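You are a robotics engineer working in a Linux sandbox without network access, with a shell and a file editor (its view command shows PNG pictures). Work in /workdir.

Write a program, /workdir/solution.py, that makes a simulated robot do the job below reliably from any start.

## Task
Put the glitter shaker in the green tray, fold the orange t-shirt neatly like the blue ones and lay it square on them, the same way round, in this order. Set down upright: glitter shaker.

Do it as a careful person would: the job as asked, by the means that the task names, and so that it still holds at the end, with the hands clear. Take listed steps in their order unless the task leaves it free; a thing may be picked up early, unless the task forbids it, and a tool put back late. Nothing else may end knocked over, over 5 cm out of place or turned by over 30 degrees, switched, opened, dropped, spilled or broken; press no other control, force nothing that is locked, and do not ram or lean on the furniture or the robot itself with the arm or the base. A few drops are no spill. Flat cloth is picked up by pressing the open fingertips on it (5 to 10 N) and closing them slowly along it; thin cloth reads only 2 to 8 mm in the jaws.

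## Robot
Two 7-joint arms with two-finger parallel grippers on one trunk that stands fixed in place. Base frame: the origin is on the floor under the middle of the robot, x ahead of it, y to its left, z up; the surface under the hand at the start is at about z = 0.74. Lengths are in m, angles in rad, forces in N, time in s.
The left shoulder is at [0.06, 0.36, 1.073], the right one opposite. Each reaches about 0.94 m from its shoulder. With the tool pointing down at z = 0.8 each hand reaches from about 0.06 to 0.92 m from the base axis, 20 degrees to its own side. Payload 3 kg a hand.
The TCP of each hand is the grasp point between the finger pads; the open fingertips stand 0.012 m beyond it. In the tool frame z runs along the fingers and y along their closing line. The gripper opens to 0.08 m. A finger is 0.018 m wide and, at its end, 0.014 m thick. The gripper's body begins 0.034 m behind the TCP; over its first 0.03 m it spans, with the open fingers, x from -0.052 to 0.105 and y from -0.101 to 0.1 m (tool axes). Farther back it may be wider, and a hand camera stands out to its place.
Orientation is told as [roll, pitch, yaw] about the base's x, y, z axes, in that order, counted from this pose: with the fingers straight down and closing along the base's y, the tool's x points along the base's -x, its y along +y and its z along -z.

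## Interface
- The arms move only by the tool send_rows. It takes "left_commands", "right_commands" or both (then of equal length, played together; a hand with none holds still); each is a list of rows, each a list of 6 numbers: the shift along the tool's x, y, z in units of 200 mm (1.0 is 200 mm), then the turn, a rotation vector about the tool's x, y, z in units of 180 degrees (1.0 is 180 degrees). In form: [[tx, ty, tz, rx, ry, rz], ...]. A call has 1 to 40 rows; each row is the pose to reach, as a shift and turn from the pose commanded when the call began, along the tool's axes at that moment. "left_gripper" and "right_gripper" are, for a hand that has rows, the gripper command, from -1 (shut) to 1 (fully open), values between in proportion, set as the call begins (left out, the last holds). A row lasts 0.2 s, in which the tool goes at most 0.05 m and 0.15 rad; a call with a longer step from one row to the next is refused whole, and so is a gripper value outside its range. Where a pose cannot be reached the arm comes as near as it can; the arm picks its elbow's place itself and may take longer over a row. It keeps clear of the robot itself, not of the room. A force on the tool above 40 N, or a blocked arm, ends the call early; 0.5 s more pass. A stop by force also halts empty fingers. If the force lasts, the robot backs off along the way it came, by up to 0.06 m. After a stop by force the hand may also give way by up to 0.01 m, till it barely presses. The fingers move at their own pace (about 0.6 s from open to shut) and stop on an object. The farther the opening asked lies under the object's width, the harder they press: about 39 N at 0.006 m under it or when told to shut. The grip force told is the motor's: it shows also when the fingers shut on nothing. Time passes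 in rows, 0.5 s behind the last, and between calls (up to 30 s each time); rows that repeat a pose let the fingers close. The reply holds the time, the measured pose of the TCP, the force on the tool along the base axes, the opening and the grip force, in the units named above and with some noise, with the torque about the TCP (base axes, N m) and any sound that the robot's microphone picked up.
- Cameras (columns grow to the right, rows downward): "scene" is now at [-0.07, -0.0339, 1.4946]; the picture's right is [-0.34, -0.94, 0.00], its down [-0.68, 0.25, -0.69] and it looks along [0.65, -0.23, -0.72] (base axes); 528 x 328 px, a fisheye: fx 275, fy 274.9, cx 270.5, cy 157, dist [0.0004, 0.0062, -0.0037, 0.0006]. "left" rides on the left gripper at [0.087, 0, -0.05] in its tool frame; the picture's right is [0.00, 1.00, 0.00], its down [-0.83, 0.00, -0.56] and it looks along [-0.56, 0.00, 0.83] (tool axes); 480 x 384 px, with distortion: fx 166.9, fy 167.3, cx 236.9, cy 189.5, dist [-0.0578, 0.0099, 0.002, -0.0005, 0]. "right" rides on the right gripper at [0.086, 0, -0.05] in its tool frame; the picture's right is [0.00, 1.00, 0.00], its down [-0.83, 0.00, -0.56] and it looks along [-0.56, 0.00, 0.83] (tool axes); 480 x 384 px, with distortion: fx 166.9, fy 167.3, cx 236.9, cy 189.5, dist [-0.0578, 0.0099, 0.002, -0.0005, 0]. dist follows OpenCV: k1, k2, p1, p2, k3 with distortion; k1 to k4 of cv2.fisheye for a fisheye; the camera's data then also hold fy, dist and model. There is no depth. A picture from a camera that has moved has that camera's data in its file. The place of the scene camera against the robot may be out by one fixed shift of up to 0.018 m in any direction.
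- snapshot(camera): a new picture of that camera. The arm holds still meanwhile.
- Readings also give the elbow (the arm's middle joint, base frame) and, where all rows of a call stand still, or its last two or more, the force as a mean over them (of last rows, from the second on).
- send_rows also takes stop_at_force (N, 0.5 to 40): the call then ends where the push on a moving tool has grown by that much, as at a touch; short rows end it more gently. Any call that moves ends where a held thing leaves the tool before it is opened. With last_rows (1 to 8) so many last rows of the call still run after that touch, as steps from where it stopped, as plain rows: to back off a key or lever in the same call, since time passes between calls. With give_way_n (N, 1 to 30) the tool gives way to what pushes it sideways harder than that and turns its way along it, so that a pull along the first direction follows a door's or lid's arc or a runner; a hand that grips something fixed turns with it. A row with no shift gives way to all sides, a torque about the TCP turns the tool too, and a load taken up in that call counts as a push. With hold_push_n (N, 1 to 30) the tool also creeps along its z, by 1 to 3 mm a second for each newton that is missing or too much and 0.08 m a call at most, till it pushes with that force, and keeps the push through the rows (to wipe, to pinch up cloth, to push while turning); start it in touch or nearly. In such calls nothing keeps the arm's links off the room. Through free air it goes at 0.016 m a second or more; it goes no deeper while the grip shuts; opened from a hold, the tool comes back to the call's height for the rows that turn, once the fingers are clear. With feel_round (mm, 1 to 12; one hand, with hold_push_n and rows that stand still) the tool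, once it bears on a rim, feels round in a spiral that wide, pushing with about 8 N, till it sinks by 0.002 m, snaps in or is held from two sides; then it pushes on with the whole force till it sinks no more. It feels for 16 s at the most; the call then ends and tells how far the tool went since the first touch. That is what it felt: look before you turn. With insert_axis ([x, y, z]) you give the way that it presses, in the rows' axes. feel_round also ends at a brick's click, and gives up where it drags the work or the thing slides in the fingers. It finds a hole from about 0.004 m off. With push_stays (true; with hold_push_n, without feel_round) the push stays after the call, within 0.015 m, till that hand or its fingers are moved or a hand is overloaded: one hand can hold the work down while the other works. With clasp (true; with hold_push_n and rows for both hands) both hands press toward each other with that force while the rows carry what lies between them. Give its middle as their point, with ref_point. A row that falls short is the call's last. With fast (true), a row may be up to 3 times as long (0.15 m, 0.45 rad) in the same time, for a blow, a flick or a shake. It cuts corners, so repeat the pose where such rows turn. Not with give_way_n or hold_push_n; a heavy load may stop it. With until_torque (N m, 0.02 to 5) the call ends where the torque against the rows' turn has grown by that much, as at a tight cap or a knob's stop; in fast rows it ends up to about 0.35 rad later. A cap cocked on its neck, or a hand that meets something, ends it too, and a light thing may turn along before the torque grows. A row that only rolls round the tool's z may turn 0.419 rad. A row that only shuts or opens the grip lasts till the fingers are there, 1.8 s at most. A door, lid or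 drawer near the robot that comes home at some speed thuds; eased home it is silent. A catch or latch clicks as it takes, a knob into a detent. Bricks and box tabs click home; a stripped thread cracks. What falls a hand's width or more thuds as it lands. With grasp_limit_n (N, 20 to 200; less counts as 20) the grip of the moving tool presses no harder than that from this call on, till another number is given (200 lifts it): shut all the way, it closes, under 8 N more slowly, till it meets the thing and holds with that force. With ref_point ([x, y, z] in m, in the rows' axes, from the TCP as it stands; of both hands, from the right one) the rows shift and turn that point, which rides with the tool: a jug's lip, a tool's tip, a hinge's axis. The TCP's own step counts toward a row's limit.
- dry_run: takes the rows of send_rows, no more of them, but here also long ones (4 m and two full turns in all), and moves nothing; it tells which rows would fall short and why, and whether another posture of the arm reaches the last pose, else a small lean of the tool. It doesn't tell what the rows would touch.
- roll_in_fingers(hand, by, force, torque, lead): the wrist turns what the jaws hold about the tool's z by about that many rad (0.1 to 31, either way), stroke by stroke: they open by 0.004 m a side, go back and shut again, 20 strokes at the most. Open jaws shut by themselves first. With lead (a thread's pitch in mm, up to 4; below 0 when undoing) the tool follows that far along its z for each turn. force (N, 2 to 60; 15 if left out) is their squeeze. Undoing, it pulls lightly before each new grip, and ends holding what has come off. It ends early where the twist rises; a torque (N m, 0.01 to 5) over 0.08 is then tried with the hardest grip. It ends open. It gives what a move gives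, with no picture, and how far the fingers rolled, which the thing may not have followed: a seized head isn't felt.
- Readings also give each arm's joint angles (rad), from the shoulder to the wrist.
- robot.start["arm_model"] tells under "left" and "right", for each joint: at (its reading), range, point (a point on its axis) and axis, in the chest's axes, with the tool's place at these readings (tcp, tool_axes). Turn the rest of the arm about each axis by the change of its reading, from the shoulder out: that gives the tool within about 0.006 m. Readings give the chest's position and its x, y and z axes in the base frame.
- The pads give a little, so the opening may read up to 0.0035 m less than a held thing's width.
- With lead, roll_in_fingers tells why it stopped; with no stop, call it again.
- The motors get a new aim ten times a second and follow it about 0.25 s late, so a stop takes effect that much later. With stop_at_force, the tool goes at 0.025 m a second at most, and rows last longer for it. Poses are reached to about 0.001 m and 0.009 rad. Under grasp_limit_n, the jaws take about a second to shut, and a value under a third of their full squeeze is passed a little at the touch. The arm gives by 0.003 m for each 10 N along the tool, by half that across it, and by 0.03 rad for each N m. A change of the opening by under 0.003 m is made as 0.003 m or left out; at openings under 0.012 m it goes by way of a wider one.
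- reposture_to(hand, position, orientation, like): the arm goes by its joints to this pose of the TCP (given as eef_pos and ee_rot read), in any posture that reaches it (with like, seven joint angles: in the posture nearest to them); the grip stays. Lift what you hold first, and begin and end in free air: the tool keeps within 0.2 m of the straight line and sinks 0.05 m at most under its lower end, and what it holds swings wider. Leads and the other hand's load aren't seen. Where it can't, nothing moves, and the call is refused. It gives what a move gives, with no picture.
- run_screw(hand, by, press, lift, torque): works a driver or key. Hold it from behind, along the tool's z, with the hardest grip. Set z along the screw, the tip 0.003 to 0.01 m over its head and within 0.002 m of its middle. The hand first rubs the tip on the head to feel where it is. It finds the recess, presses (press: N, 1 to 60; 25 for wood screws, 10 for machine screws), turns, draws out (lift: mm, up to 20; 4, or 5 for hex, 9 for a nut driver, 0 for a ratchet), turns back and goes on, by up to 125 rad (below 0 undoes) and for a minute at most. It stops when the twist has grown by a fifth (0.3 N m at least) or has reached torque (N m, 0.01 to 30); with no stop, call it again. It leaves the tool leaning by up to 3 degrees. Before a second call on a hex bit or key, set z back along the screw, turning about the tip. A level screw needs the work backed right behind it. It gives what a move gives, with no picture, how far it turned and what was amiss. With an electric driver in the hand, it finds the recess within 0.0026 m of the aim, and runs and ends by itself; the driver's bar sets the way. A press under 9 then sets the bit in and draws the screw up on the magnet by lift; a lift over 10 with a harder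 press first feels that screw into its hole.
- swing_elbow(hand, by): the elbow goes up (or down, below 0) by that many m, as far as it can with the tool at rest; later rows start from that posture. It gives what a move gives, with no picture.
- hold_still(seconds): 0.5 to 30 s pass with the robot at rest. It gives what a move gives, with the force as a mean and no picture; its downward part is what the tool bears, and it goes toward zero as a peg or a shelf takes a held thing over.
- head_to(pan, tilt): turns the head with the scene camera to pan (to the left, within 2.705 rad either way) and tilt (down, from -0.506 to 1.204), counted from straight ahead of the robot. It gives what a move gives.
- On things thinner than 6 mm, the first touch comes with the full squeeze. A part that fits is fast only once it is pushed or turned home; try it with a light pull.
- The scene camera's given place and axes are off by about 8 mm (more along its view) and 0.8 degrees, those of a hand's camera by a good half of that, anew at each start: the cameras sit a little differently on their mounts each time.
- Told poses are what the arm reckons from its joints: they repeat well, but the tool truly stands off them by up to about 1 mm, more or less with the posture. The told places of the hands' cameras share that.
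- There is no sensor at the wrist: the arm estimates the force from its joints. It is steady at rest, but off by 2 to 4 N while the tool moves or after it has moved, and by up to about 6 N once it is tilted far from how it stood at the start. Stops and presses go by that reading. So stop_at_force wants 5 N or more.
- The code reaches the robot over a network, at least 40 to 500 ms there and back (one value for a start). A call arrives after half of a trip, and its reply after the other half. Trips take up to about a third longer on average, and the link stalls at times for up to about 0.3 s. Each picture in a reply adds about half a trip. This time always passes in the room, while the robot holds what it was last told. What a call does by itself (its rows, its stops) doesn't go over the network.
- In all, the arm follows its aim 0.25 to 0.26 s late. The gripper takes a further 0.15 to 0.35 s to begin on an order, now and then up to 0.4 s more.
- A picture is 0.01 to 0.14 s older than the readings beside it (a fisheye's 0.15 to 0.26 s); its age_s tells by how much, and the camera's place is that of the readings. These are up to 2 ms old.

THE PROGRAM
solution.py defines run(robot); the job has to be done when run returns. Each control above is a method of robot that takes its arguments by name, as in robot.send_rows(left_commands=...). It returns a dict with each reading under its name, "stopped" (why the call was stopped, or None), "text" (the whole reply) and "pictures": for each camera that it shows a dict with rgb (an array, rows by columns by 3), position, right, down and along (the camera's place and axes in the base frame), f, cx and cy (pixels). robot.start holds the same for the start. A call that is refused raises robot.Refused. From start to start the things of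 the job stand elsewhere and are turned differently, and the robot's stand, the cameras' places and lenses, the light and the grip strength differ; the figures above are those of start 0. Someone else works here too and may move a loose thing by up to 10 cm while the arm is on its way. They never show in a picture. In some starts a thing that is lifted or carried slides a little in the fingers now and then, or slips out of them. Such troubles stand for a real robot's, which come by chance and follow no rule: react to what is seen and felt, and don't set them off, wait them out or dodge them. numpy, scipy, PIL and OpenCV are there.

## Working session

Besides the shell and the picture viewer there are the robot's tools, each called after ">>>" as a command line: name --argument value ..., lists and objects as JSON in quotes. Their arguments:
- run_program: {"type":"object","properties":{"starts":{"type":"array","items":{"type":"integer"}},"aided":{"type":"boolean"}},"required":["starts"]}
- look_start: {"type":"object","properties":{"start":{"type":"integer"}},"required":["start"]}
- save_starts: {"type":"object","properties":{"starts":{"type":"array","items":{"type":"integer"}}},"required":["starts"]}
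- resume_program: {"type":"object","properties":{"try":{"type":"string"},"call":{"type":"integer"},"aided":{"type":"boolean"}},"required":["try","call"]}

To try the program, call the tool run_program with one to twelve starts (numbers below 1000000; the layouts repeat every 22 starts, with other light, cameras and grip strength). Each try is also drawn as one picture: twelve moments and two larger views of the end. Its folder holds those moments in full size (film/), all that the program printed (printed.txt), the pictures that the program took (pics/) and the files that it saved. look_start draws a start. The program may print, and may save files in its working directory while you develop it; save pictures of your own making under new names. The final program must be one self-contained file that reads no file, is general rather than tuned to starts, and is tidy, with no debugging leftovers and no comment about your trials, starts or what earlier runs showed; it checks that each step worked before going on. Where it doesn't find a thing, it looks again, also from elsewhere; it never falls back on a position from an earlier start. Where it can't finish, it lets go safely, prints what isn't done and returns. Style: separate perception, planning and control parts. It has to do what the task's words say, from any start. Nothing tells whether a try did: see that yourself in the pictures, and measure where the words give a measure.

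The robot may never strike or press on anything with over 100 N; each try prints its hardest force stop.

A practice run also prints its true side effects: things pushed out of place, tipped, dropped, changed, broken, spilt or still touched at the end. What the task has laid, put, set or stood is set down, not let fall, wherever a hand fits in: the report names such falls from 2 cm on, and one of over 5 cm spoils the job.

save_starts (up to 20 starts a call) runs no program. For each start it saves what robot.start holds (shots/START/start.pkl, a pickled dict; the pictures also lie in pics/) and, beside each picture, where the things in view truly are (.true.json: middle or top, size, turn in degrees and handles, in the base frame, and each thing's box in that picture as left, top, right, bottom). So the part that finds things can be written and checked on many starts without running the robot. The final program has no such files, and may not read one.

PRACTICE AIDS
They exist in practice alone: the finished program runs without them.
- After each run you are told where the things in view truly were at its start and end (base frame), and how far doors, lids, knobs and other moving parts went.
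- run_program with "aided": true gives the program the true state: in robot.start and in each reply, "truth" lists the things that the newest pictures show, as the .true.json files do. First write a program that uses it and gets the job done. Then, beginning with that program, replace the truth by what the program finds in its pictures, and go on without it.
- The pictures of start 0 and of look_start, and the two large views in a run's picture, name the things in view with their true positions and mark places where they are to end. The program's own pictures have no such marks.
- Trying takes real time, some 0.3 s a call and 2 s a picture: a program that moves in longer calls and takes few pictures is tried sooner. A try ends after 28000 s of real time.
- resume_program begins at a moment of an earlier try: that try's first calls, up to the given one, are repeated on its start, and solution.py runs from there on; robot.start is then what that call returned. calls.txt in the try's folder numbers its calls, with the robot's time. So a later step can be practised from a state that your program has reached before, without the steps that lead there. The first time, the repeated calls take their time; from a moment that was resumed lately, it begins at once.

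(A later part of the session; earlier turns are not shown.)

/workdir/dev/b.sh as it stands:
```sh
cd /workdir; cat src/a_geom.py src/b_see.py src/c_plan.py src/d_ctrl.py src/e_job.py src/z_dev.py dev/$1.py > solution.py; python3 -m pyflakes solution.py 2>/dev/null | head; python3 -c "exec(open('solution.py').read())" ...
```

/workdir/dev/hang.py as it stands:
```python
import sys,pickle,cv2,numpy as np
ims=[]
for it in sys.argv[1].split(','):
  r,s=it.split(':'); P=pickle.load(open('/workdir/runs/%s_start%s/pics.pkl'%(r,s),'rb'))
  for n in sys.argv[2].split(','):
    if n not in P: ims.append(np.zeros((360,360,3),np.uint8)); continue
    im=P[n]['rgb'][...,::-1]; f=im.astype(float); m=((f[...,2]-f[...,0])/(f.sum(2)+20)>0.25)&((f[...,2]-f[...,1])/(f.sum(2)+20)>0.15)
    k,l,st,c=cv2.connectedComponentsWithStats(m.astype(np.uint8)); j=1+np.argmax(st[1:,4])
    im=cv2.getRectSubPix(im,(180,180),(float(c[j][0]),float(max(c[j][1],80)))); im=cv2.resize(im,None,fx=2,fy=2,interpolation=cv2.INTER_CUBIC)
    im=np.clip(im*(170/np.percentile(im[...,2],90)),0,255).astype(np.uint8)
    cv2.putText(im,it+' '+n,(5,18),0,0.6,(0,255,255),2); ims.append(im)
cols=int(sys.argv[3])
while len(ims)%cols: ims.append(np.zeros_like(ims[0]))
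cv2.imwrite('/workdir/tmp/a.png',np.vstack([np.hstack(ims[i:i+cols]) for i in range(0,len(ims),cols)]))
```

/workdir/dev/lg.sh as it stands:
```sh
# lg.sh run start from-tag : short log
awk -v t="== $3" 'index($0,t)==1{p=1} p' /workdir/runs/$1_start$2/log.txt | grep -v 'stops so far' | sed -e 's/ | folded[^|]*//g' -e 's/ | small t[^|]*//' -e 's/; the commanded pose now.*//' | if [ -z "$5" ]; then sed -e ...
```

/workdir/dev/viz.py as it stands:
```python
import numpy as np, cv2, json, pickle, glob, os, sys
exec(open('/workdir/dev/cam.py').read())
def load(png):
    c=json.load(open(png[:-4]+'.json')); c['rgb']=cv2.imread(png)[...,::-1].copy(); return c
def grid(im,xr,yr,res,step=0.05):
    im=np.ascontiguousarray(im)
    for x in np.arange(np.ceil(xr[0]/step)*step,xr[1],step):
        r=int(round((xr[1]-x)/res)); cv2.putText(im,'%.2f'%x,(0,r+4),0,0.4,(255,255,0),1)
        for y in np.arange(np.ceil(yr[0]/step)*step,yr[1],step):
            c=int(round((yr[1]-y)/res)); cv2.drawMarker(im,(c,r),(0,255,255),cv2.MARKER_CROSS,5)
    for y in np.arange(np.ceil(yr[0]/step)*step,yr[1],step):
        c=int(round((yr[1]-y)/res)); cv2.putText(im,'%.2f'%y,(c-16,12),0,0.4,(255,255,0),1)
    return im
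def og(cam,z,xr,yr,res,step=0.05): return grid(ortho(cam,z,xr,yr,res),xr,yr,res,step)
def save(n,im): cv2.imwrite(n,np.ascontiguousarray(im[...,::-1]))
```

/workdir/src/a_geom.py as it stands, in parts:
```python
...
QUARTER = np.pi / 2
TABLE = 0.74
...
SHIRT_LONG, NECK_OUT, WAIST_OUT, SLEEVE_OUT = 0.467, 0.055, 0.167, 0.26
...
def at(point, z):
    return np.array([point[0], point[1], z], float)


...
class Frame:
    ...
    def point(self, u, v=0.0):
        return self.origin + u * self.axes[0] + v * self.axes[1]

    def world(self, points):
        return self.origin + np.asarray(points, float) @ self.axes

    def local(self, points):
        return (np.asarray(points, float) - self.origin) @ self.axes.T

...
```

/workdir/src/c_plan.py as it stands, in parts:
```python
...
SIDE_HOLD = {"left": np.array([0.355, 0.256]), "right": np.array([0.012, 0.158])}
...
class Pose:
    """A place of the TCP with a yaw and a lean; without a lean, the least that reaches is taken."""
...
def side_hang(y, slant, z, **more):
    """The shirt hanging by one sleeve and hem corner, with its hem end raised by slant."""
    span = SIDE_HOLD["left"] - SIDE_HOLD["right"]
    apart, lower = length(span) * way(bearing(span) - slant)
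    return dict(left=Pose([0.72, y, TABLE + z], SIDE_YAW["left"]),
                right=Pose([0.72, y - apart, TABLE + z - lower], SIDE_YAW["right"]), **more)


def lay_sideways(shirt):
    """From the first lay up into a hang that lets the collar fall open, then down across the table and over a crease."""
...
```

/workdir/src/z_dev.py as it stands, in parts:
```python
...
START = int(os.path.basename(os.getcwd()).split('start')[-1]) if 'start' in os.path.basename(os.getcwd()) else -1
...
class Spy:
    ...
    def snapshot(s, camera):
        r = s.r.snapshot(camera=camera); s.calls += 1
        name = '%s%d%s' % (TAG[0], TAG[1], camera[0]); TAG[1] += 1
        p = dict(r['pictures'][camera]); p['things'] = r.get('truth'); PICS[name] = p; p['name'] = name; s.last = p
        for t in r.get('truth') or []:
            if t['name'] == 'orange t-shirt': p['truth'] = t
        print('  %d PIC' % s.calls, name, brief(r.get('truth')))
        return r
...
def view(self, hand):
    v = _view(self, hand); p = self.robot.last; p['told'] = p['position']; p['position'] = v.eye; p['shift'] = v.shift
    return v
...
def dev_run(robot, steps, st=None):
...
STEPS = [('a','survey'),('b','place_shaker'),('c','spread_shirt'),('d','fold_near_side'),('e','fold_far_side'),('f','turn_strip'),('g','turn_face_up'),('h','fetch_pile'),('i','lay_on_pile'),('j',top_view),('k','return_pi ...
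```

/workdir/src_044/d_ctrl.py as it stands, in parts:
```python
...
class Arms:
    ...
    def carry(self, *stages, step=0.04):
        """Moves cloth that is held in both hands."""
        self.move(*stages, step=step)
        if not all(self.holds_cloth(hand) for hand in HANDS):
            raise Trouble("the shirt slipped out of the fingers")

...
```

View /workdir/tmp/a.png

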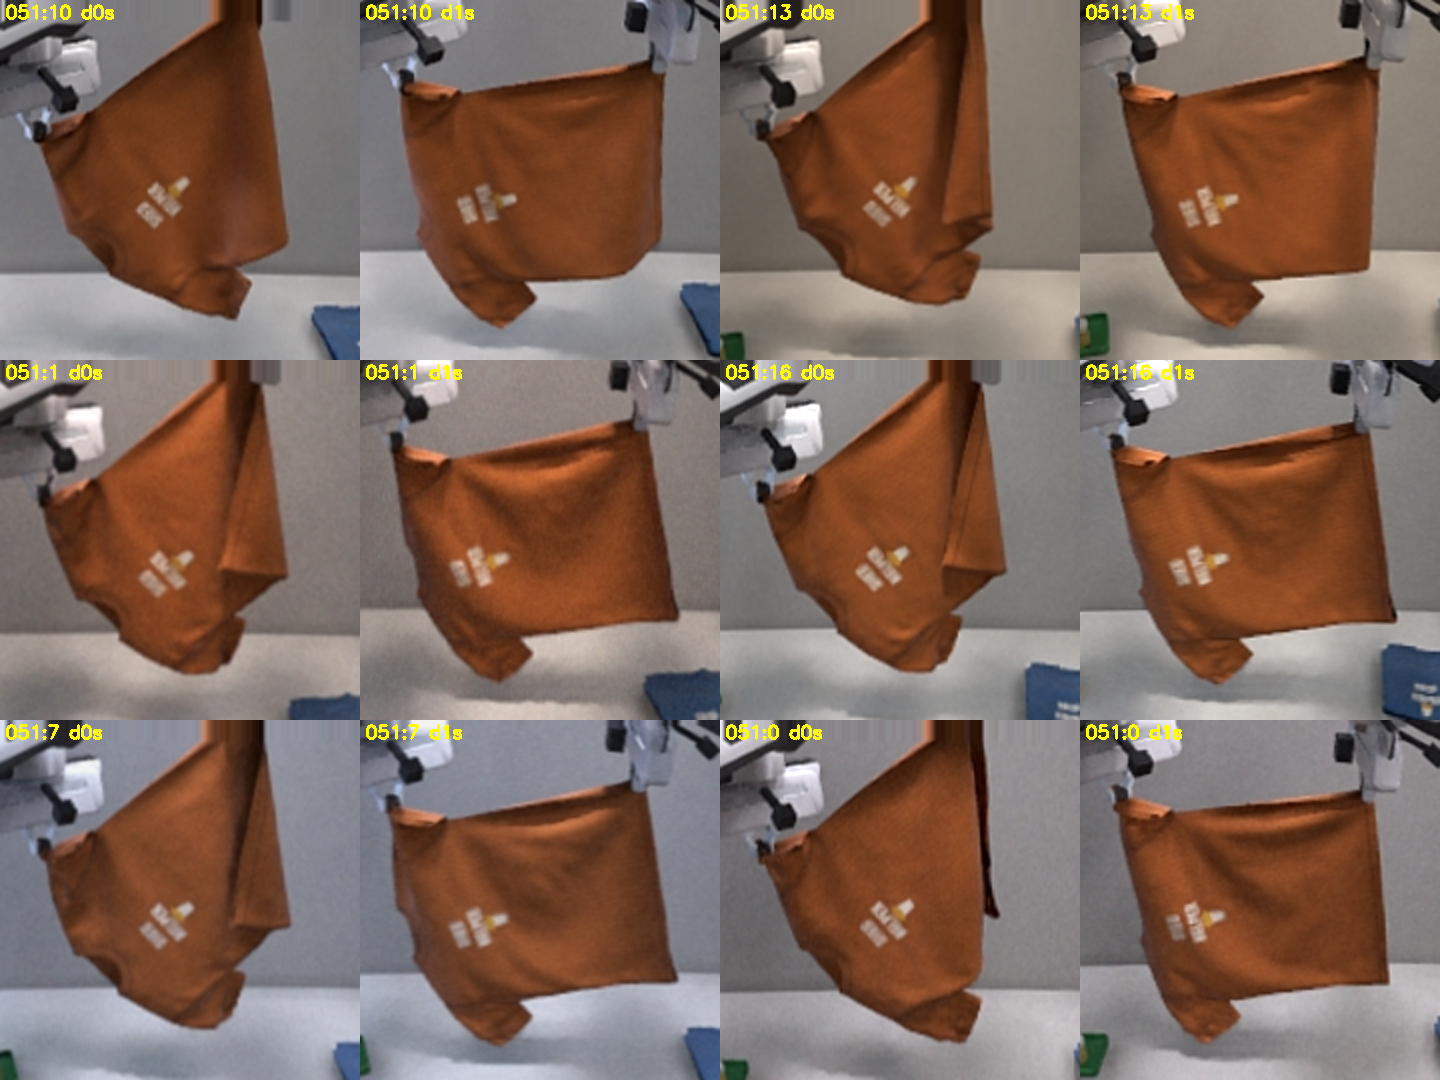

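```bash
cd /workdir; grep '^==' runs/051_start0/log.txt; cat > dev/t3.py <<'E'
def held2(shirt, slant, vp, du=0.0, closer=0.0, yaw=0.6, slack=0.0, **more):
    rise = np.array([-np.sin(slant), np.cos(slant)])
    poses = {}
    for hand, held in SIDE_HOLD.items():
        height = (held - [SHIRT_LONG, vp]) @ rise
        foot = held - rise * height + [du - (closer if hand == 'left' else 0.0), 0.0]
        poses[hand] = Pose(at(shirt.world(foot), TABLE + 0.005 + height + slack), yaw if hand == 'left' else QUARTER)
    return dict(poses, **more)
def plain(s, **k):
    t = 0.2335 * np.tan(s)
    return s, k, [[(s, -0.27 + t, dict(slack=0.03, step=0.02, hold=2))], [(s, -0.23 + t, dict(slack=0.015)), (s, -0.11, {})], [(s, -0.04, {})], [(0.15, 0.06, {})]]
VAR = dict(A=plain(0.18), B=plain(0.18, yaw=-0.6), C=plain(0.18, yaw=1.0), D=plain(0.18, closer=0.04),
           F=(0.18, {}, [[(0.18, -0.228, dict(slack=0.03, step=0.02, hold=2, du=0.05))], [(0.18, -0.187, dict(slack=0.015, du=0.05)), (0.18, -0.11, dict(du=0.01))], [(0.18, -0.04, {})], [(0.15, 0.06, {})]]),
           E=(0.3, {}, [[(0.3, -0.198, dict(slack=0.03, step=0.02, hold=2))], [(0.36, -0.14, dict(slack=0.015)), (0.5, -0.085, {}), (0.62, -0.04, dict(hold=3))], [(0.25, -0.07, dict(step=0.012, hold=2)), (0.2, -0.04, {})], [(0.15, 0.06, {})]]))
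def run(robot):
    def lays(job):
        A = job.arms; S = job.shirt; names = sorted(VAR)
        y = S.point(SIDE_HOLD["left"][0] + 0.04)[1]
        def note(cam):
            if cam == 'left': job.eyes.view('left')
            else: A.robot.snapshot('scene')
            A.robot.last['shirt'] = (S.origin, S.angle); t = A.robot.last.get('truth')
            if not t: return 'unseen'
            f = lambda p: (1000 * np.r_[S.local(p[:2]), p[2] - TABLE]).round().astype(int).tolist()
            return 'N%s' % f(t['neck']) + (' hem%s sl%s' % (f(t['own_corners'][0]), f(t['own_corners'][3])) if cam == 'left' else '')
        A.carry(*lay_sideways(S)[0][:2], step=0.045)
        for k in range(6):
            name = names[(START + k) % len(names)]; s, kw, groups = VAR[name]; TAG[:] = ['d' + name, 0]
            def hang(sl, z, **m):
                st = side_hang(y, sl, z, **m); st['left'].yaw = kw.get('yaw', 0.6); st['left'].place[1] -= kw.get('closer', 0.0); return st
            A.carry(hang(0.85, 0.50, hold=6), step=0.045)
            A.carry(hang((0.85 + s) / 2, 0.53, step=0.012), hang(s, 0.545, step=0.012))
            out = []
            for g in groups[:3]:
                A.carry(*[held2(S, a, b, **dict(kw, **m)) for a, b, m in g]); out.append(note('scene'))
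            A.carry(held2(S, 0.15, 0.06, yaw=kw.get('yaw', 0.6)), held2(S, 0.0, 0.105, yaw=-0.7))
            print('note', name, *out, '|', note('left'))
            if k < 5: A.carry(held2(S, 0.28, 0.0), held2(S, 0.3, -0.13), hang(0.5, 0.55), step=0.045)
    dev_run(robot, STEPS[:3] + [('d', lays)])
E
bash dev/b.sh t3
```

```text
== a call 1 real 1
== b call 4 real 3
== c call 29 real 34
== d call 54 real 234
== e call 66 real 411
== f call 76 real 479
== g call 87 real 529
== h call 98 real 676
== i call 107 real 695
== j call 119 real 826
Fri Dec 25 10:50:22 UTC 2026
```

>>> run_program --starts '[10,13,1,16,3,4,5,9,14,21]' --aided true

```text
start 10: the program ran to its end; ended at 236 s after 120 calls; force stops 0; side effects: hs tee is still touched; picture: runs/053_start10/film.png
truly, at the start (base frame, m): glitter shaker middle [0.734, -0.351, 0.766], turned 2.0 degrees; green tray top [0.616, 0.283, 0.744], turned -90.0 degrees; orange t-shirt middle [0.725, -0.001, 0.75], its own corners (two of the hem, then the upper outer ends) [[0.665, 0.096, 0.767], [0.643, 0.056, 0.742], [0.732, 0.184, 0.758], [0.685, -0.27, 0.741]], the middle of its top edge [0.691, -0.08, 0.772], 42% lying open; small tray middle [0.616, 0.283, 0.752], turned -90.0 degrees
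truly, at the end (base frame, m): glitter shaker middle [0.613, 0.284, 0.77], turned 30.0 degrees; green tray top [0.616, 0.283, 0.744], turned -90.0 degrees; orange t-shirt middle [0.669, -0.016, 0.757], its own corners (two of the hem, then the upper outer ends) [[0.824, -0.267, 0.742], [0.527, -0.265, 0.782], [0.528, 0.089, 0.901], [0.889, 0.099, 0.743]], the middle of its top edge [0.648, 0.197, 0.742], 83% lying open; small tray middle [0.616, 0.283, 0.752], turned -90.0 degrees; folded blue t-shirt middle [0.804, -0.514, 0.771], turned -88.0 degrees; folded blue t-shirt middle [0.813, -0.52, 0.75], turned -90.0 degrees
DONE

start 13: the program ran to its end; ended at 231 s after 119 calls; force stops 0; side effects: hs tee is still touched; picture: runs/053_start13/film.png
truly, at the start (base frame, m): glitter shaker middle [0.63, -0.32, 0.766], turned 38.0 degrees; green tray top [0.758, 0.342, 0.744], turned -78.0 degrees; orange t-shirt middle [0.726, 0.051, 0.75], its own corners (two of the hem, then the upper outer ends) [[0.66, 0.143, 0.767], [0.64, 0.102, 0.742], [0.72, 0.236, 0.758], [0.704, -0.221, 0.741]], the middle of its top edge [0.698, -0.03, 0.772], 42% lying open; small tray middle [0.758, 0.342, 0.752], turned -78.0 degrees; folded blue t-shirt middle [0.748, -0.5, 0.771], turned -102.0 degrees; folded blue t-shirt middle [0.756, -0.514, 0.75], turned -105.0 degrees
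truly, at the end (base frame, m): glitter shaker middle [0.749, 0.341, 0.77], turned 38.0 degrees; green tray top [0.758, 0.342, 0.744], turned -78.0 degrees; orange t-shirt middle [0.676, 0.038, 0.757], its own corners (two of the hem, then the upper outer ends) [[0.803, -0.216, 0.742], [0.526, -0.215, 0.783], [0.526, 0.138, 0.899], [0.909, 0.142, 0.741]], the middle of its top edge [0.67, 0.254, 0.742], 83% lying open; small tray middle [0.758, 0.342, 0.752], turned -78.0 degrees; folded blue t-shirt middle [0.748, -0.5, 0.771], turned -102.0 degrees; folded blue t-shirt middle [0.756, -0.514, 0.75], turned -105.0 degrees
DONE

start 1: the program ran to its end; ended at 231 s after 111 calls; force stops 0; side effects: hs tee is still touched; picture: runs/053_start1/film.png
truly, at the start (base frame, m): glitter shaker middle [0.626, -0.147, 0.766], turned 40.0 degrees; green tray top [0.696, 0.459, 0.744], turned -90.0 degrees; orange t-shirt middle [0.681, 0.139, 0.75], its own corners (two of the hem, then the upper outer ends) [[0.613, 0.23, 0.767], [0.594, 0.188, 0.742], [0.671, 0.324, 0.757], [0.665, -0.133, 0.741]], the middle of its top edge [0.654, 0.058, 0.772], 42% lying open; folded blue t-shirt middle [0.697, -0.363, 0.771], turned -82.0 degrees; folded blue t-shirt middle [0.711, -0.364, 0.75], turned -85.0 degrees; small tray middle [0.696, 0.459, 0.752], turned -90.0 degrees
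truly, at the end (base frame, m): glitter shaker middle [0.69, 0.456, 0.77], turned 11.0 degrees; green tray top [0.696, 0.459, 0.744], turned -90.0 degrees; orange t-shirt middle [0.673, 0.053, 0.757], its own corners (two of the hem, then the upper outer ends) [[0.831, -0.195, 0.742], [0.524, -0.208, 0.781], [0.526, 0.147, 0.899], [0.92, 0.182, 0.743]], the middle of its top edge [0.656, 0.272, 0.742], 86% lying open; folded blue t-shirt middle [0.697, -0.363, 0.771], turned -82.0 degrees; folded blue t-shirt middle [0.711, -0.364, 0.75], turned -85.0 degrees; small tray middle [0.696, 0.459, 0.752], turned -90.0 degrees
DONE

start 16: the program ran to its end; ended at 215 s after 116 calls; force stops 0; side effects: hs tee is still touched; picture: runs/053_start16/film.png
truly, at the start (base frame, m): glitter shaker middle [0.596, -0.2, 0.766], turned 52.0 degrees; green tray top [0.792, 0.428, 0.744], turned -126.0 degrees; orange t-shirt middle [0.759, 0.162, 0.75], its own corners (two of the hem, then the upper outer ends) [[0.693, 0.254, 0.767], [0.674, 0.213, 0.742], [0.753, 0.347, 0.758], [0.739, -0.11, 0.741]], the middle of its top edge [0.732, 0.081, 0.772], 42% lying open; small tray middle [0.792, 0.428, 0.752], turned -126.0 degrees
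truly, at the end (base frame, m): glitter shaker middle [0.789, 0.425, 0.77], turned 52.0 degrees; green tray top [0.792, 0.428, 0.744], turned -126.0 degrees; orange t-shirt middle [0.677, 0.037, 0.76], its own corners (two of the hem, then the upper outer ends) [[0.825, -0.208, 0.742], [0.529, -0.208, 0.782], [0.527, 0.148, 0.898], [0.884, 0.157, 0.741]], the middle of its top edge [0.695, 0.112, 0.746], 72% lying open; folded blue t-shirt middle [0.778, -0.389, 0.771], turned -104.0 degrees; folded blue t-shirt middle [0.786, -0.402, 0.75], turned -106.0 degrees; small tray middle [0.792, 0.428, 0.752], turned -126.0 degrees
DONE

start 3: the program ran to its end; ended at 231 s after 120 calls; force stops 0; side effects: hs tee is still touched; picture: runs/053_start3/film.png
truly, at the start (base frame, m): glitter shaker middle [0.651, -0.239, 0.766], turned -115.0 degrees; green tray top [0.706, 0.353, 0.744], turned -100.0 degrees; orange t-shirt middle [0.744, 0.058, 0.75], its own corners (two of the hem, then the upper outer ends) [[0.685, 0.155, 0.767], [0.662, 0.115, 0.742], [0.752, 0.243, 0.758], [0.703, -0.211, 0.741]], the middle of its top edge [0.71, -0.021, 0.772], 42% lying open; small tray middle [0.706, 0.353, 0.752], turned -100.0 degrees; folded blue t-shirt middle [0.81, -0.46, 0.771], turned -93.0 degrees
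truly, at the end (base frame, m): glitter shaker middle [0.703, 0.351, 0.77], turned -128.0 degrees; green tray top [0.706, 0.353, 0.744], turned -100.0 degrees; orange t-shirt middle [0.666, 0.049, 0.76], its own corners (two of the hem, then the upper outer ends) [[0.77, -0.185, 0.742], [0.526, -0.206, 0.784], [0.526, 0.148, 0.9], [0.91, 0.181, 0.743]], the middle of its top edge [0.693, 0.133, 0.746], 72% lying open; small tray middle [0.706, 0.353, 0.752], turned -100.0 degrees; folded blue t-shirt middle [0.81, -0.46, 0.771], turned -93.0 degrees; folded blue t-shirt middle [0.819, -0.471, 0.75], turned -95.0 degrees
DONE

start 4: the program ran to its end; ended at 224 s after 112 calls; force stops 0; side effects: hs tee is still touched; picture: runs/053_start4/film.png
truly, at the start (base frame, m): glitter shaker middle [0.614, -0.151, 0.766], turned -164.0 degrees; green tray top [0.773, 0.347, 0.744], turned -77.0 degrees; orange t-shirt middle [0.79, 0.103, 0.75], its own corners (two of the hem, then the upper outer ends) [[0.739, 0.204, 0.767], [0.713, 0.166, 0.742], [0.813, 0.286, 0.758], [0.728, -0.162, 0.741]], the middle of its top edge [0.75, 0.027, 0.772], 42% lying open; folded blue t-shirt middle [0.77, -0.452, 0.771], turned -61.0 degrees; small tray middle [0.773, 0.347, 0.752], turned -77.0 degrees; folded blue t-shirt middle [0.782, -0.453, 0.75], turned -64.0 degrees
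truly, at the end (base frame, m): glitter shaker middle [0.77, 0.344, 0.77], turned -165.0 degrees; green tray top [0.773, 0.347, 0.744], turned -77.0 degrees; orange t-shirt middle [0.668, 0.038, 0.758], its own corners (two of the hem, then the upper outer ends) [[0.837, -0.208, 0.742], [0.525, -0.215, 0.782], [0.527, 0.142, 0.9], [0.886, 0.156, 0.741]], the middle of its top edge [0.631, 0.243, 0.742], 81% lying open; folded blue t-shirt middle [0.77, -0.452, 0.771], turned -61.0 degrees; small tray middle [0.773, 0.347, 0.752], turned -77.0 degrees; folded blue t-shirt middle [0.782, -0.453, 0.75], turned -64.0 degrees
DONE

start 5: the program ran to its end; ended at 255 s after 118 calls; force stops 0; side effects: hs tee is still touched; picture: runs/053_start5/film.png
truly, at the start (base frame, m): glitter shaker middle [0.62, -0.21, 0.766], turned -159.0 degrees; green tray top [0.716, 0.352, 0.744], turned -115.0 degrees; orange t-shirt middle [0.713, 0.041, 0.75], its own corners (two of the hem, then the upper outer ends) [[0.647, 0.133, 0.767], [0.627, 0.091, 0.742], [0.706, 0.226, 0.758], [0.694, -0.231, 0.741]], the middle of its top edge [0.686, -0.04, 0.772], 42% lying open; small tray middle [0.716, 0.352, 0.752], turned -115.0 degrees; folded blue t-shirt middle [0.832, -0.44, 0.771], turned -86.0 degrees; folded blue t-shirt middle [0.844, -0.445, 0.75], turned -89.0 degrees
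truly, at the end (base frame, m): glitter shaker middle [0.715, 0.353, 0.77], turned -169.0 degrees; green tray top [0.716, 0.352, 0.744], turned -115.0 degrees; orange t-shirt middle [0.912, 0.124, 1.032], its own corners (two of the hem, then the upper outer ends) [[1.007, -0.135, 0.938], [0.946, -0.074, 1.24], [0.848, 0.281, 1.245], [0.926, 0.162, 0.745]], the middle of its top edge [0.905, 0.318, 0.979], 14% lying open
FAIL d Trouble('a move ended early: out of reach')

start 9: the program ran to its end; ended at 224 s after 119 calls; force stops 0; side effects: hs tee is still touched; picture: runs/053_start9/film.png
truly, at the start (base frame, m): glitter shaker middle [0.795, -0.336, 0.766], turned 140.0 degrees; green tray top [0.691, 0.269, 0.744], turned -60.0 degrees; orange t-shirt middle [0.772, -0.007, 0.75], its own corners (two of the hem, then the upper outer ends) [[0.705, 0.084, 0.767], [0.686, 0.043, 0.742], [0.764, 0.178, 0.758], [0.754, -0.279, 0.741]], the middle of its top edge [0.745, -0.088, 0.772], 42% lying open; small tray middle [0.691, 0.269, 0.752], turned -60.0 degrees; folded blue t-shirt middle [0.768, -0.55, 0.771], turned -63.0 degrees
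truly, at the end (base frame, m): glitter shaker middle [0.686, 0.273, 0.77], turned 169.0 degrees; green tray top [0.692, 0.269, 0.744], turned -60.0 degrees; orange t-shirt middle [0.669, -0.042, 0.759], its own corners (two of the hem, then the upper outer ends) [[0.807, -0.277, 0.742], [0.522, -0.298, 0.781], [0.523, 0.057, 0.898], [0.893, 0.09, 0.741]], the middle of its top edge [0.698, 0.044, 0.746], 75% lying open; small tray middle [0.692, 0.269, 0.752], turned -60.0 degrees; folded blue t-shirt middle [0.768, -0.55, 0.771], turned -63.0 degrees; folded blue t-shirt middle [0.781, -0.552, 0.75], turned -65.0 degrees
DONE

start 14: the program ran to its end; ended at 233 s after 120 calls; force stops 0; side effects: hs tee is still touched; picture: runs/053_start14/film.png
truly, at the start (base frame, m): glitter shaker middle [0.788, -0.342, 0.766], turned 146.0 degrees; green tray top [0.68, 0.333, 0.744], turned -52.0 degrees; orange t-shirt middle [0.808, 0.06, 0.75], its own corners (two of the hem, then the upper outer ends) [[0.74, 0.151, 0.767], [0.721, 0.109, 0.742], [0.797, 0.245, 0.758], [0.795, -0.212, 0.741]], the middle of its top edge [0.783, -0.021, 0.772], 42% lying open; small tray middle [0.68, 0.333, 0.752], turned -52.0 degrees; folded blue t-shirt middle [0.78, -0.501, 0.771], turned -89.0 degrees
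truly, at the end (base frame, m): glitter shaker middle [0.675, 0.336, 0.77], turned 88.0 degrees; green tray top [0.68, 0.333, 0.744], turned -52.0 degrees; orange t-shirt middle [0.694, 0.019, 0.758], its own corners (two of the hem, then the upper outer ends) [[0.845, -0.228, 0.742], [0.538, -0.235, 0.781], [0.547, 0.118, 0.897], [0.916, 0.136, 0.741]], the middle of its top edge [0.7, 0.192, 0.766], 79% lying open; small tray middle [0.68, 0.333, 0.752], turned -52.0 degrees; folded blue t-shirt middle [0.78, -0.501, 0.771], turned -89.0 degrees; folded blue t-shirt middle [0.79, -0.509, 0.75], turned -92.0 degrees
DONE

start 21: the program ran to its end; ended at 233 s after 120 calls; force stops 0; side effects: hs tee is still touched; picture: runs/053_start21/film.png
truly, at the start (base frame, m): glitter shaker middle [0.656, -0.312, 0.766], turned -108.0 degrees; green tray top [0.818, 0.237, 0.744], turned -81.0 degrees; orange t-shirt middle [0.74, -0.038, 0.75], its own corners (two of the hem, then the upper outer ends) [[0.675, 0.055, 0.767], [0.655, 0.014, 0.742], [0.737, 0.146, 0.758], [0.715, -0.309, 0.741]], the middle of its top edge [0.711, -0.119, 0.772], 42% lying open; small tray middle [0.818, 0.237, 0.752], turned -81.0 degrees; folded blue t-shirt middle [0.786, -0.478, 0.771], turned -91.0 degrees; folded blue t-shirt middle [0.796, -0.488, 0.75], turned -94.0 degrees
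truly, at the end (base frame, m): glitter shaker middle [0.808, 0.242, 0.77], turned -111.0 degrees; green tray top [0.818, 0.237, 0.744], turned -81.0 degrees; orange t-shirt middle [0.658, -0.056, 0.758], its own corners (two of the hem, then the upper outer ends) [[0.801, -0.301, 0.742], [0.514, -0.319, 0.783], [0.516, 0.035, 0.897], [0.896, 0.065, 0.741]], the middle of its top edge [0.639, 0.163, 0.742], 83% lying open; folded blue t-shirt middle [0.786, -0.478, 0.771], turned -91.0 degrees; folded blue t-shirt middle [0.796, -0.488, 0.75], turned -94.0 degrees; small tray middle [0.818, 0.237, 0.752], turned -81.0 degrees
DONE
```

```bash
cd /workdir; for v in A B C D E F; do for s in 10 13 1 16 3 4 5 9 14 21; do grep -h "^note $v" runs/053_start$s/log.txt | sed -e "s/^note/$s/" -e 's/, /,/g'; done; done; tail -30 runs/053_start5/log.txt | grep -E '>>|^  [0-9]+ t' | cut -c1-200 | tail -4
```

```text
10 A N[509,-242,275] N[495,-130,122] N[487,-71,55] | N[474,-20,2] hem[11,-180,2] sl[380,-280,1]
13 A N[499,-257,270] N[490,-151,115] N[482,-85,48] | N[469,-39,2] hem[-1,-172,2] sl[357,-278,1]
1 A N[510,-241,272] N[496,-121,119] N[487,-58,52] | N[479,-25,2] hem[12,-200,2] sl[389,-289,3]
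16 A N[419,-331,285] N[365,-177,128] N[354,-114,60] | N[324,-48,6] hem[12,-189,2] sl[386,-270,1]
3 A N[416,-328,286] N[411,-200,124] N[386,-124,56] | N[353,-55,6] hem[11,-167,2] sl[388,-278,3]
4 A N[515,-236,277] N[500,-122,123] N[487,-49,56] | N[483,-12,2] hem[23,-195,2] sl[394,-279,2]
5 A N[500,-289,275] N[493,-160,121] N[478,-104,54] | N[473,-22,10] hem[26,-198,2] sl[391,-276,5]
9 A N[416,-335,284] N[400,-207,124] N[367,-144,60] | N[328,-70,6] hem[18,-186,2] sl[389,-272,1]
14 A N[499,-282,271] N[493,-160,116] N[487,-72,48] | N[478,-22,2] hem[12,-185,2] sl[374,-267,1]
21 A N[511,-262,275] N[501,-156,124] N[490,-74,55] | N[479,-19,2] hem[17,-184,2] sl[388,-281,2]
10 B N[495,-240,283] N[474,-115,123] N[474,-70,57] | N[468,-28,2] hem[2,-186,2] sl[371,-283,1]
13 B N[369,-319,286] N[387,-206,127] N[330,-123,61] | N[312,-71,6] hem[9,-189,2] sl[377,-277,5]
1 B N[487,-237,280] N[473,-118,124] N[466,-62,57] | N[459,-23,2] hem[8,-190,2] sl[386,-290,3]
16 B N[359,-292,284] N[335,-157,127] N[325,-94,59] | N[307,-50,6] hem[2,-183,2] sl[363,-248,1]
3 B N[361,-294,285] N[350,-153,124] N[344,-86,55] | N[338,-44,6] hem[7,-166,2] sl[380,-281,3]
4 B N[498,-237,286] N[476,-114,127] N[475,-61,61] | N[473,-22,2] hem[14,-183,2] sl[390,-291,3]
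5 B N[454,-321,285] N[456,-188,123] N[400,-162,63] | N[373,-103,26] hem[18,-194,2] sl[385,-270,4]
9 B N[370,-313,283] N[357,-164,117] N[344,-113,53] | N[326,-65,6] hem[13,-177,2] sl[377,-255,1]
14 B N[472,-311,280] N[472,-179,120] N[468,-102,54] | N[428,-49,26] hem[8,-194,2] sl[372,-265,1]
21 B N[497,-245,286] N[486,-136,126] N[473,-64,59] | N[478,-28,2] hem[10,-185,2] sl[381,-288,1]
10 C N[512,-252,267] N[499,-141,118] N[490,-73,52] | N[476,-18,2] hem[12,-183,2] sl[377,-271,1]
13 C N[464,-321,275] N[442,-202,121] N[419,-153,60] | N[409,-69,20] hem[11,-175,2] sl[383,-278,6]
1 C N[509,-237,271] N[501,-126,121] N[493,-63,55] | N[482,-20,2] hem[18,-190,2] sl[395,-288,4]
16 C N[425,-328,282] N[431,-202,124] N[370,-130,59] | N[339,-68,6] hem[14,-171,2] sl[388,-273,2]
3 C N[430,-324,280] N[401,-196,125] N[370,-122,58] | N[340,-61,6] hem[22,-138,2] sl[388,-278,3]
4 C N[514,-228,268] N[500,-111,119] N[491,-45,51] | N[484,-9,2] hem[23,-184,2] sl[392,-277,2]
5 C N[500,-277,268] N[494,-146,117] N[489,-60,50] | N[480,-20,2] hem[21,-178,2] sl[383,-282,3]
9 C N[451,-329,275] N[435,-206,119] N[387,-136,54] | N[341,-69,6] hem[20,-178,2] sl[387,-264,1]
14 C N[512,-262,272] N[497,-147,120] N[484,-99,54] | N[478,-17,2] hem[21,-176,2] sl[383,-272,1]
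21 C N[513,-258,266] N[499,-119,117] N[490,-56,50] | N[481,-19,2] hem[17,-181,2] sl[383,-276,1]
10 D N[468,-295,277] N[466,-163,124] N[459,-88,58] | N[461,-17,2] hem[-3,-193,2] sl[363,-258,3]
13 D N[383,-329,277] N[380,-205,118] N[350,-126,49] | N[326,-71,6] hem[-2,-192,2] sl[361,-268,1]
1 D N[478,-235,276] N[470,-120,125] N[462,-54,58] | N[458,-14,2] hem[-1,-202,2] sl[372,-282,1]
16 D N[362,-318,281] N[340,-176,121] N[325,-107,52] | N[319,-62,6] hem[-1,-192,2] sl[364,-251,1]
3 D N[354,-320,289] N[345,-194,126] N[324,-106,57] | N[313,-40,6] hem[5,-187,2] sl[378,-266,3]
4 D N[473,-271,273] N[466,-150,122] N[457,-68,54] | N[455,2,2] hem[4,-204,2] sl[368,-253,1]
5 D N[461,-301,277] N[466,-157,122] N[447,-104,54] | N[451,-33,16] hem[8,-201,2] sl[368,-270,3]
9 D N[360,-325,284] N[328,-176,123] N[321,-114,55] | N[300,-56,6] hem[7,-191,2] sl[369,-268,1]
14 D N[484,-266,279] N[475,-144,125] N[468,-63,59] | N[469,-23,2] hem[3,-194,2] sl[365,-269,1]
21 D N[458,-322,283] N[457,-189,129] N[427,-107,62] | N[427,-34,4] hem[10,-179,2] sl[365,-245,1]
10 E N[534,-223,241] N[523,-58,49] N[486,-85,59] | N[476,-12,2] hem[18,-169,2] sl[377,-262,5]
13 E N[507,-277,240] N[526,-77,47] N[455,-137,55] | N[401,-70,6] hem[15,-167,2] sl[369,-262,2]
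1 E N[529,-203,234] N[518,-49,45] N[495,-55,55] | N[484,-16,2] hem[35,-157,2] sl[386,-279,1]
16 E N[497,-290,254] N[532,-72,57] N[448,-128,64] | N[402,-54,6] hem[22,-172,2] sl[371,-237,1]
3 E N[494,-288,253] N[527,-72,57] N[444,-128,64] | N[403,-49,6] hem[20,-175,2] sl[388,-267,1]
4 E N[529,-282,258] N[532,-61,51] N[496,-92,66] | N[482,-12,2] hem[41,-166,2] sl[379,-251,1]
9 E N[484,-296,253] N[529,-81,55] N[450,-125,62] | N[407,-51,6] hem[23,-169,2] sl[387,-257,1]
14 E N[533,-216,237] N[520,-57,45] N[497,-67,55] | N[483,-11,2] hem[36,-153,2] sl[376,-263,1]
21 E N[540,-231,241] N[528,-54,48] N[494,-64,61] | N[481,-11,2] hem[55,-200,2] sl[383,-250,1]
10 F N[558,-238,276] N[507,-133,123] N[485,-55,57] | N[474,-12,2] hem[15,-184,2] sl[390,-277,3]
13 F N[518,-327,275] N[462,-216,121] N[466,-123,56] | N[417,-79,10] hem[10,-171,2] sl[387,-287,4]
1 F N[557,-242,271] N[508,-118,120] N[489,-52,53] | N[477,-13,2] hem[20,-181,2] sl[401,-284,4]
16 F N[488,-339,288] N[401,-212,131] N[384,-120,58] | N[366,-49,6] hem[18,-185,2] sl[402,-267,3]
3 F N[471,-331,287] N[412,-201,126] N[360,-108,57] | N[354,-56,6] hem[19,-176,2] sl[399,-273,3]
4 F N[565,-245,277] N[514,-125,125] N[496,-71,58] | N[481,-11,2] hem[27,-190,2] sl[407,-279,3]
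5 F N[530,-319,285] N[503,-168,122] N[468,-135,59] | N[481,-26,2] hem[25,-209,2] sl[412,-279,5]
9 F N[464,-335,285] N[402,-196,123] N[358,-125,58] | N[325,-69,6] hem[23,-193,2] sl[399,-269,1]
14 F N[554,-278,272] N[506,-139,117] N[487,-78,51] | N[477,-21,16] hem[19,-184,2] sl[401,-281,3]
21 F N[567,-258,276] N[513,-132,124] N[492,-62,59] | N[478,-16,17] hem[24,-197,2] sl[407,-279,3]
  117 t253 n16 l[0.8393, 0.2738, 1.2444] F[-1.0, -0.3, 0.2] w0.0028 r[0.9288, -0.0705, 1.2527] F[2.6, 0.2, 2.9] w0.0025
  >> right hand out of reach, approached as far as the arm can: row 13 (row 13: the arm is stretched; short by 0.009 m and 0.035 rad)
  118 t254 n2 l[0.848, 0.2811, 1.2414] F[-1.2, -0.4, 1.1] w0.0028 r[0.9295, -0.0704, 1.2526] F[2.2, -0.4, 3.5] w0.0025
  >> right hand out of reach, approached as far as the arm can: row 1 (row 1: the arm is stretched; short by 0.026 m and 0.105 rad)
```

```bash
cd /workdir; python3 dev/hang.py 053:10,053:1,053:4,053:21,053:16,053:3,053:9,053:13 dA0s 4; python3 dev/multi.py 053 10,1,4,21,16,3,9,13 dA3l raw 0.75 4; python3 - <<'E'
import cv2,numpy as np
a=cv2.imread('/workdir/tmp/a.png'); b=cv2.imread('/workdir/tmp/b.png'); cv2.imwrite('/workdir/tmp/a.png',np.vstack([a,b]))
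E
```

```text
(no output)
```

View /workdir/tmp/a.png

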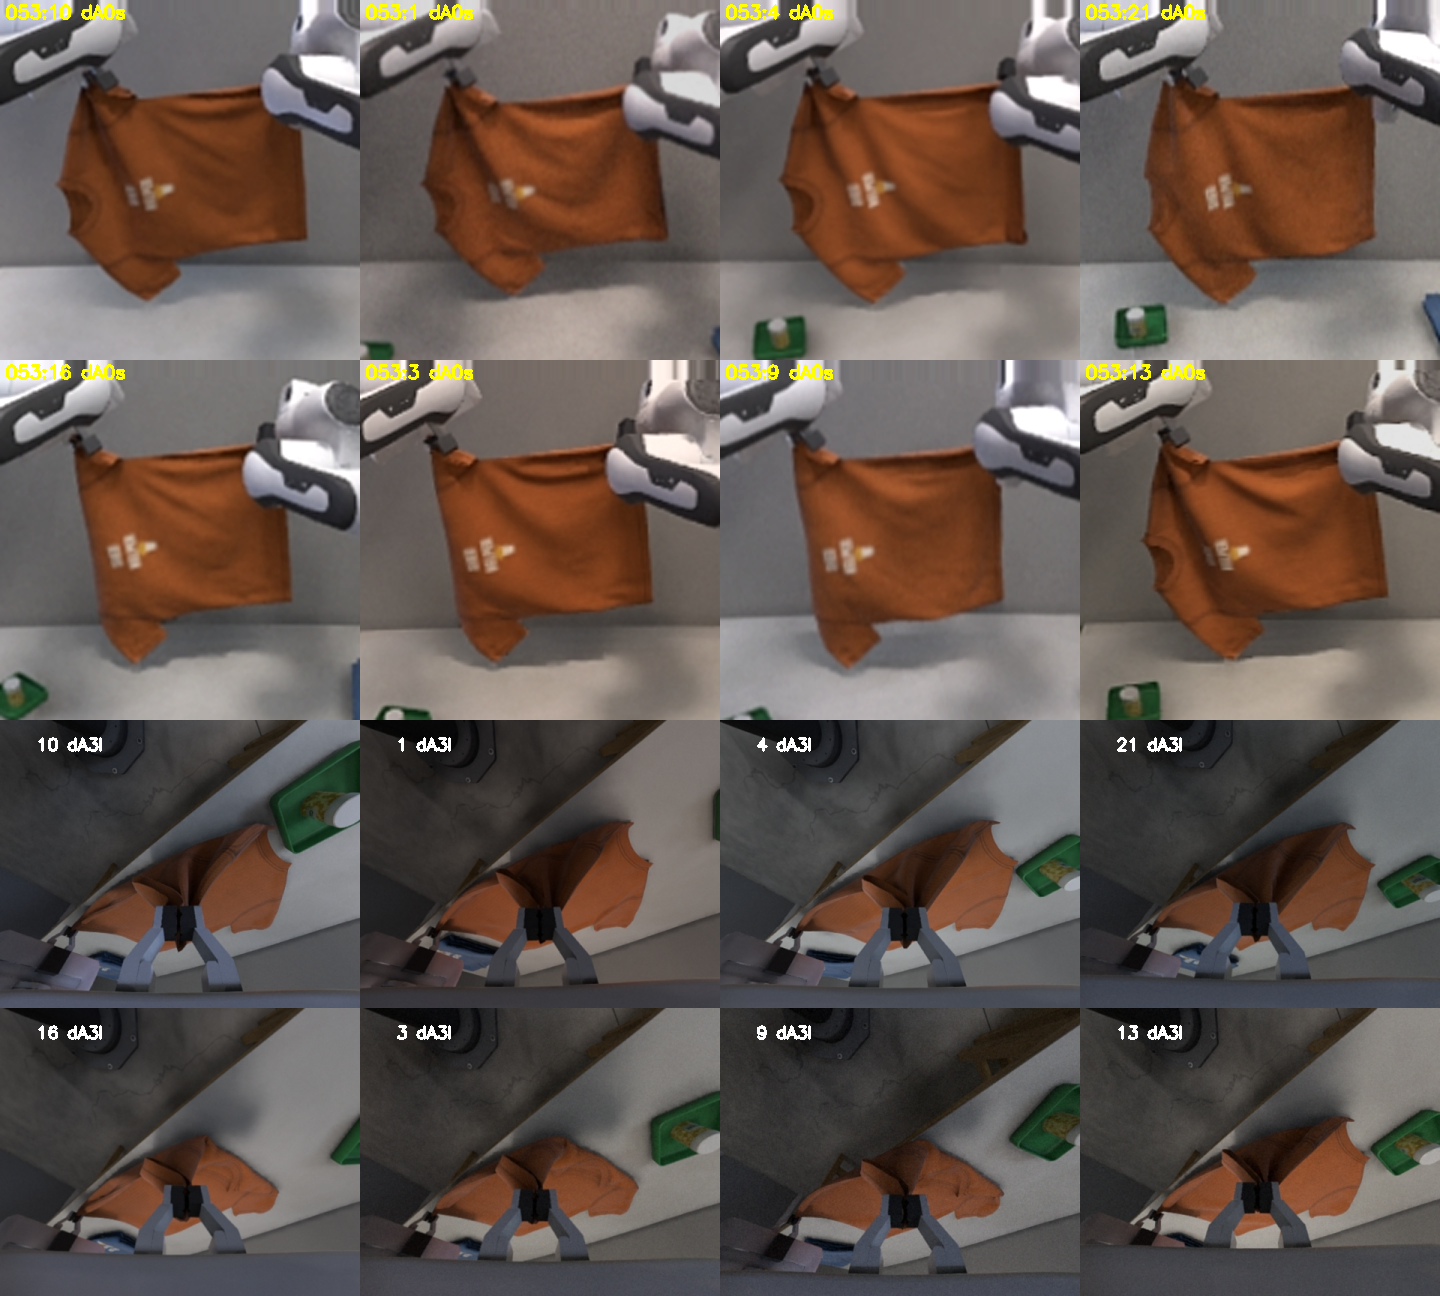

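```bash
cd /workdir; cat dev/pinch.py; python3 - <<'E'
import pickle
s=pickle.load(open('/workdir/shots/0/start.pkl','rb'))
for h in ('left','right'):
    m=s['arm_model'][h]
    print(h, m.keys() if isinstance(m,dict) else type(m))
    for j in m['joints'] if 'joints' in m else m: print('  ',j)
E
for s in 10 1 4 21 14 16 3 9 13; do echo "-- $s"; W=300 bash dev/lg.sh 053 $s c 30 t | grep -E 'PIC c.l|l\[.*w0.00' | sed -e 's/glitter[^|]*|//' | head -4 | tail -3| cut -c1-170; done
```

```text
exec(open('/workdir/dev/viz.py').read())
import re
ims=[]
for it in sys.argv[1].split(','):
    R='/workdir/runs/%s_start%s'%tuple(it.split(':')); P=pickle.load(open(R+'/pics.pkl','rb')); L=open(R+'/log.txt').read()
    L=L[L.index('== c'):]; m=re.search(r'n1 l\[([-0-9., ]+)\] F\S+ \S+ \S+ w(0.00\d+)',L); p=eval(m.group(1)); w=m.group(2)
    res=0.0008; xr=(p[0]-0.17,p[0]+0.09); yr=(p[1]-0.13,p[1]+0.09)
    im=np.ascontiguousarray(ortho(P['c1l'],0.757,xr,yr,res)); im=np.clip(im*1.5,0,255).astype(np.uint8)
    px=lambda q:(int((yr[1]-q[1])/res),int((xr[1]-q[0])/res))
    cv2.circle(im,px(p),5,(255,255,255),2); t=P['c0l'].get('truth')
    if t:
        for l,q in zip('ABCD',t['own_corners']): cv2.putText(im,l,px(q),0,0.5,(0,0,255),2)
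    cv2.putText(im,it+' '+w,(4,18),0,0.55,(0,255,255),2); ims.append(im[:320,:270])
cols=5
while len(ims)%cols: ims.append(np.zeros_like(ims[0]))
save('/workdir/tmp/b.png',np.vstack([np.hstack(ims[i:i+cols]) for i in range(0,len(ims),cols)]))
left dict_keys(['at', 'range', 'point', 'axis', 'slides', 'tcp', 'tool_axes'])
   at
   range
   point
   axis
   slides
   tcp
   tool_axes
right dict_keys(['at', 'range', 'point', 'axis', 'slides', 'tcp', 'tool_axes'])
   at
   range
   point
   axis
   slides
   tcp
   tool_axes
-- 10
  39 PIC c2l  shirt ABCD [[0.665, 0.095, 0.767], [0.642, 0.056, 0.742], [0.732, 0.183, 0.758], [0.699, -0.269, 0.76]] N [0.691, -0.08, 0.773]| small t [0.616, 0.283, 0.75
  42 t65 n1 l[0.74, 0.1801, 0.755] F[1.0, 1.8, 4.0] w0.0024
  43 t66 n2 l[0.7391, 0.1802, 0.7679] F[-1.0, 1.3, -0.4] w0.0024
-- 1
  30 PIC c2l  shirt ABCD [[0.613, 0.23, 0.767], [0.594, 0.188, 0.742], [0.672, 0.323, 0.758], [0.678, -0.14, 0.763]] N [0.654, 0.058, 0.773]| folded  [0.711, -0.364, 0.75
  34 t55 n1 l[0.6755, 0.3204, 0.755] F[0.5, 0.5, 3.0] w0.0022
  35 t56 n2 l[0.6751, 0.3204, 0.7683] F[-0.3, -0.7, 0.0] w0.0022
-- 4
  29 PIC c2l  shirt ABCD [[0.739, 0.204, 0.767], [0.713, 0.166, 0.742], [0.813, 0.286, 0.758], [0.739, -0.173, 0.764]] N [0.751, 0.027, 0.773]| folded  [0.782, -0.453, 0.
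  32 PIC c3l  shirt ABCD [[0.736, 0.175, 0.767], [0.709, 0.138, 0.742], [0.811, 0.255, 0.758], [0.732, -0.207, 0.764]] N [0.744, -0.003, 0.774]| folded  [0.782, -0.453, 0
  35 t54 n1 l[0.8174, 0.2532, 0.7568] F[0.2, -0.2, 2.3] w0.0029
-- 21
  39 PIC c2l  shirt ABCD [[0.676, 0.055, 0.767], [0.655, 0.014, 0.742], [0.737, 0.146, 0.758], [0.726, -0.318, 0.762]] N [0.71, -0.118, 0.772]| folded  [0.796, -0.488, 0.
  43 t68 n1 l[0.7489, 0.1438, 0.7559] F[0.8, 0.5, 4.6] w0.0031
  44 t70 n2 l[0.7474, 0.1447, 0.7682] F[0.5, 0.9, 0.2] w0.0031
-- 14
  39 PIC c2l  shirt ABCD [[0.74, 0.15, 0.767], [0.721, 0.109, 0.742], [0.798, 0.244, 0.758], [0.809, -0.217, 0.762]] N [0.783, -0.021, 0.773]| folded  [0.79, -0.509, 0.75
  42 t64 n1 l[0.8086, 0.2423, 0.7563] F[-0.2, -0.3, 2.9] w0.0032
  43 t64 n2 l[0.8072, 0.2422, 0.7698] F[0.1, -0.7, -0.7] w0.0031
-- 16
  32 PIC c2l  shirt ABCD [[0.693, 0.254, 0.767], [0.674, 0.213, 0.742], [0.754, 0.346, 0.758], [0.753, -0.119, 0.759]] N [0.732, 0.081, 0.773]| folded  [0.786, -0.402, 0.
  35 PIC c3l  shirt ABCD [[0.694, 0.233, 0.767], [0.674, 0.192, 0.742], [0.756, 0.325, 0.758], [0.752, -0.144, 0.759]] N [0.731, 0.059, 0.773]| folded  [0.786, -0.402, 0.
  39 t55 n1 l[0.7653, 0.3219, 0.7556] F[0.2, 0.4, 4.1] w0.0032
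-- 3
  39 PIC c2l  shirt ABCD [[0.685, 0.155, 0.767], [0.662, 0.115, 0.742], [0.752, 0.242, 0.758], [0.715, -0.215, 0.766]] N [0.71, -0.021, 0.773]| folded  [0.819, -0.471, 0.
  43 t69 n1 l[0.7607, 0.2389, 0.7556] F[0.4, 0.5, 5.6] w0.0031
  44 t70 n2 l[0.7608, 0.2395, 0.7688] F[0.9, 2.1, 1.4] w0.0031
-- 9
  39 PIC c2l  shirt ABCD [[0.705, 0.084, 0.767], [0.686, 0.043, 0.742], [0.765, 0.177, 0.758], [0.766, -0.283, 0.76]] N [0.745, -0.088, 0.773]| folded  [0.781, -0.552, 0.
  42 t61 n1 l[0.7734, 0.1752, 0.7563] F[-0.9, 0.5, 3.9] w0.0032
  43 t62 n2 l[0.7731, 0.1751, 0.7692] F[-1.5, -0.3, -0.8] w0.0032
-- 13
  39 PIC c2l  shirt ABCD [[0.66, 0.143, 0.767], [0.64, 0.102, 0.742], [0.721, 0.235, 0.758], [0.716, -0.219, 0.762]] N [0.698, -0.03, 0.773]| folded  [0.756, -0.514, 0.75
  42 t63 n1 l[0.7306, 0.2343, 0.7566] F[-0.1, 2.0, 4.3] w0.0033
  43 t64 n2 l[0.7295, 0.2348, 0.769] F[-0.2, 1.0, 0.3] w0.0033
```

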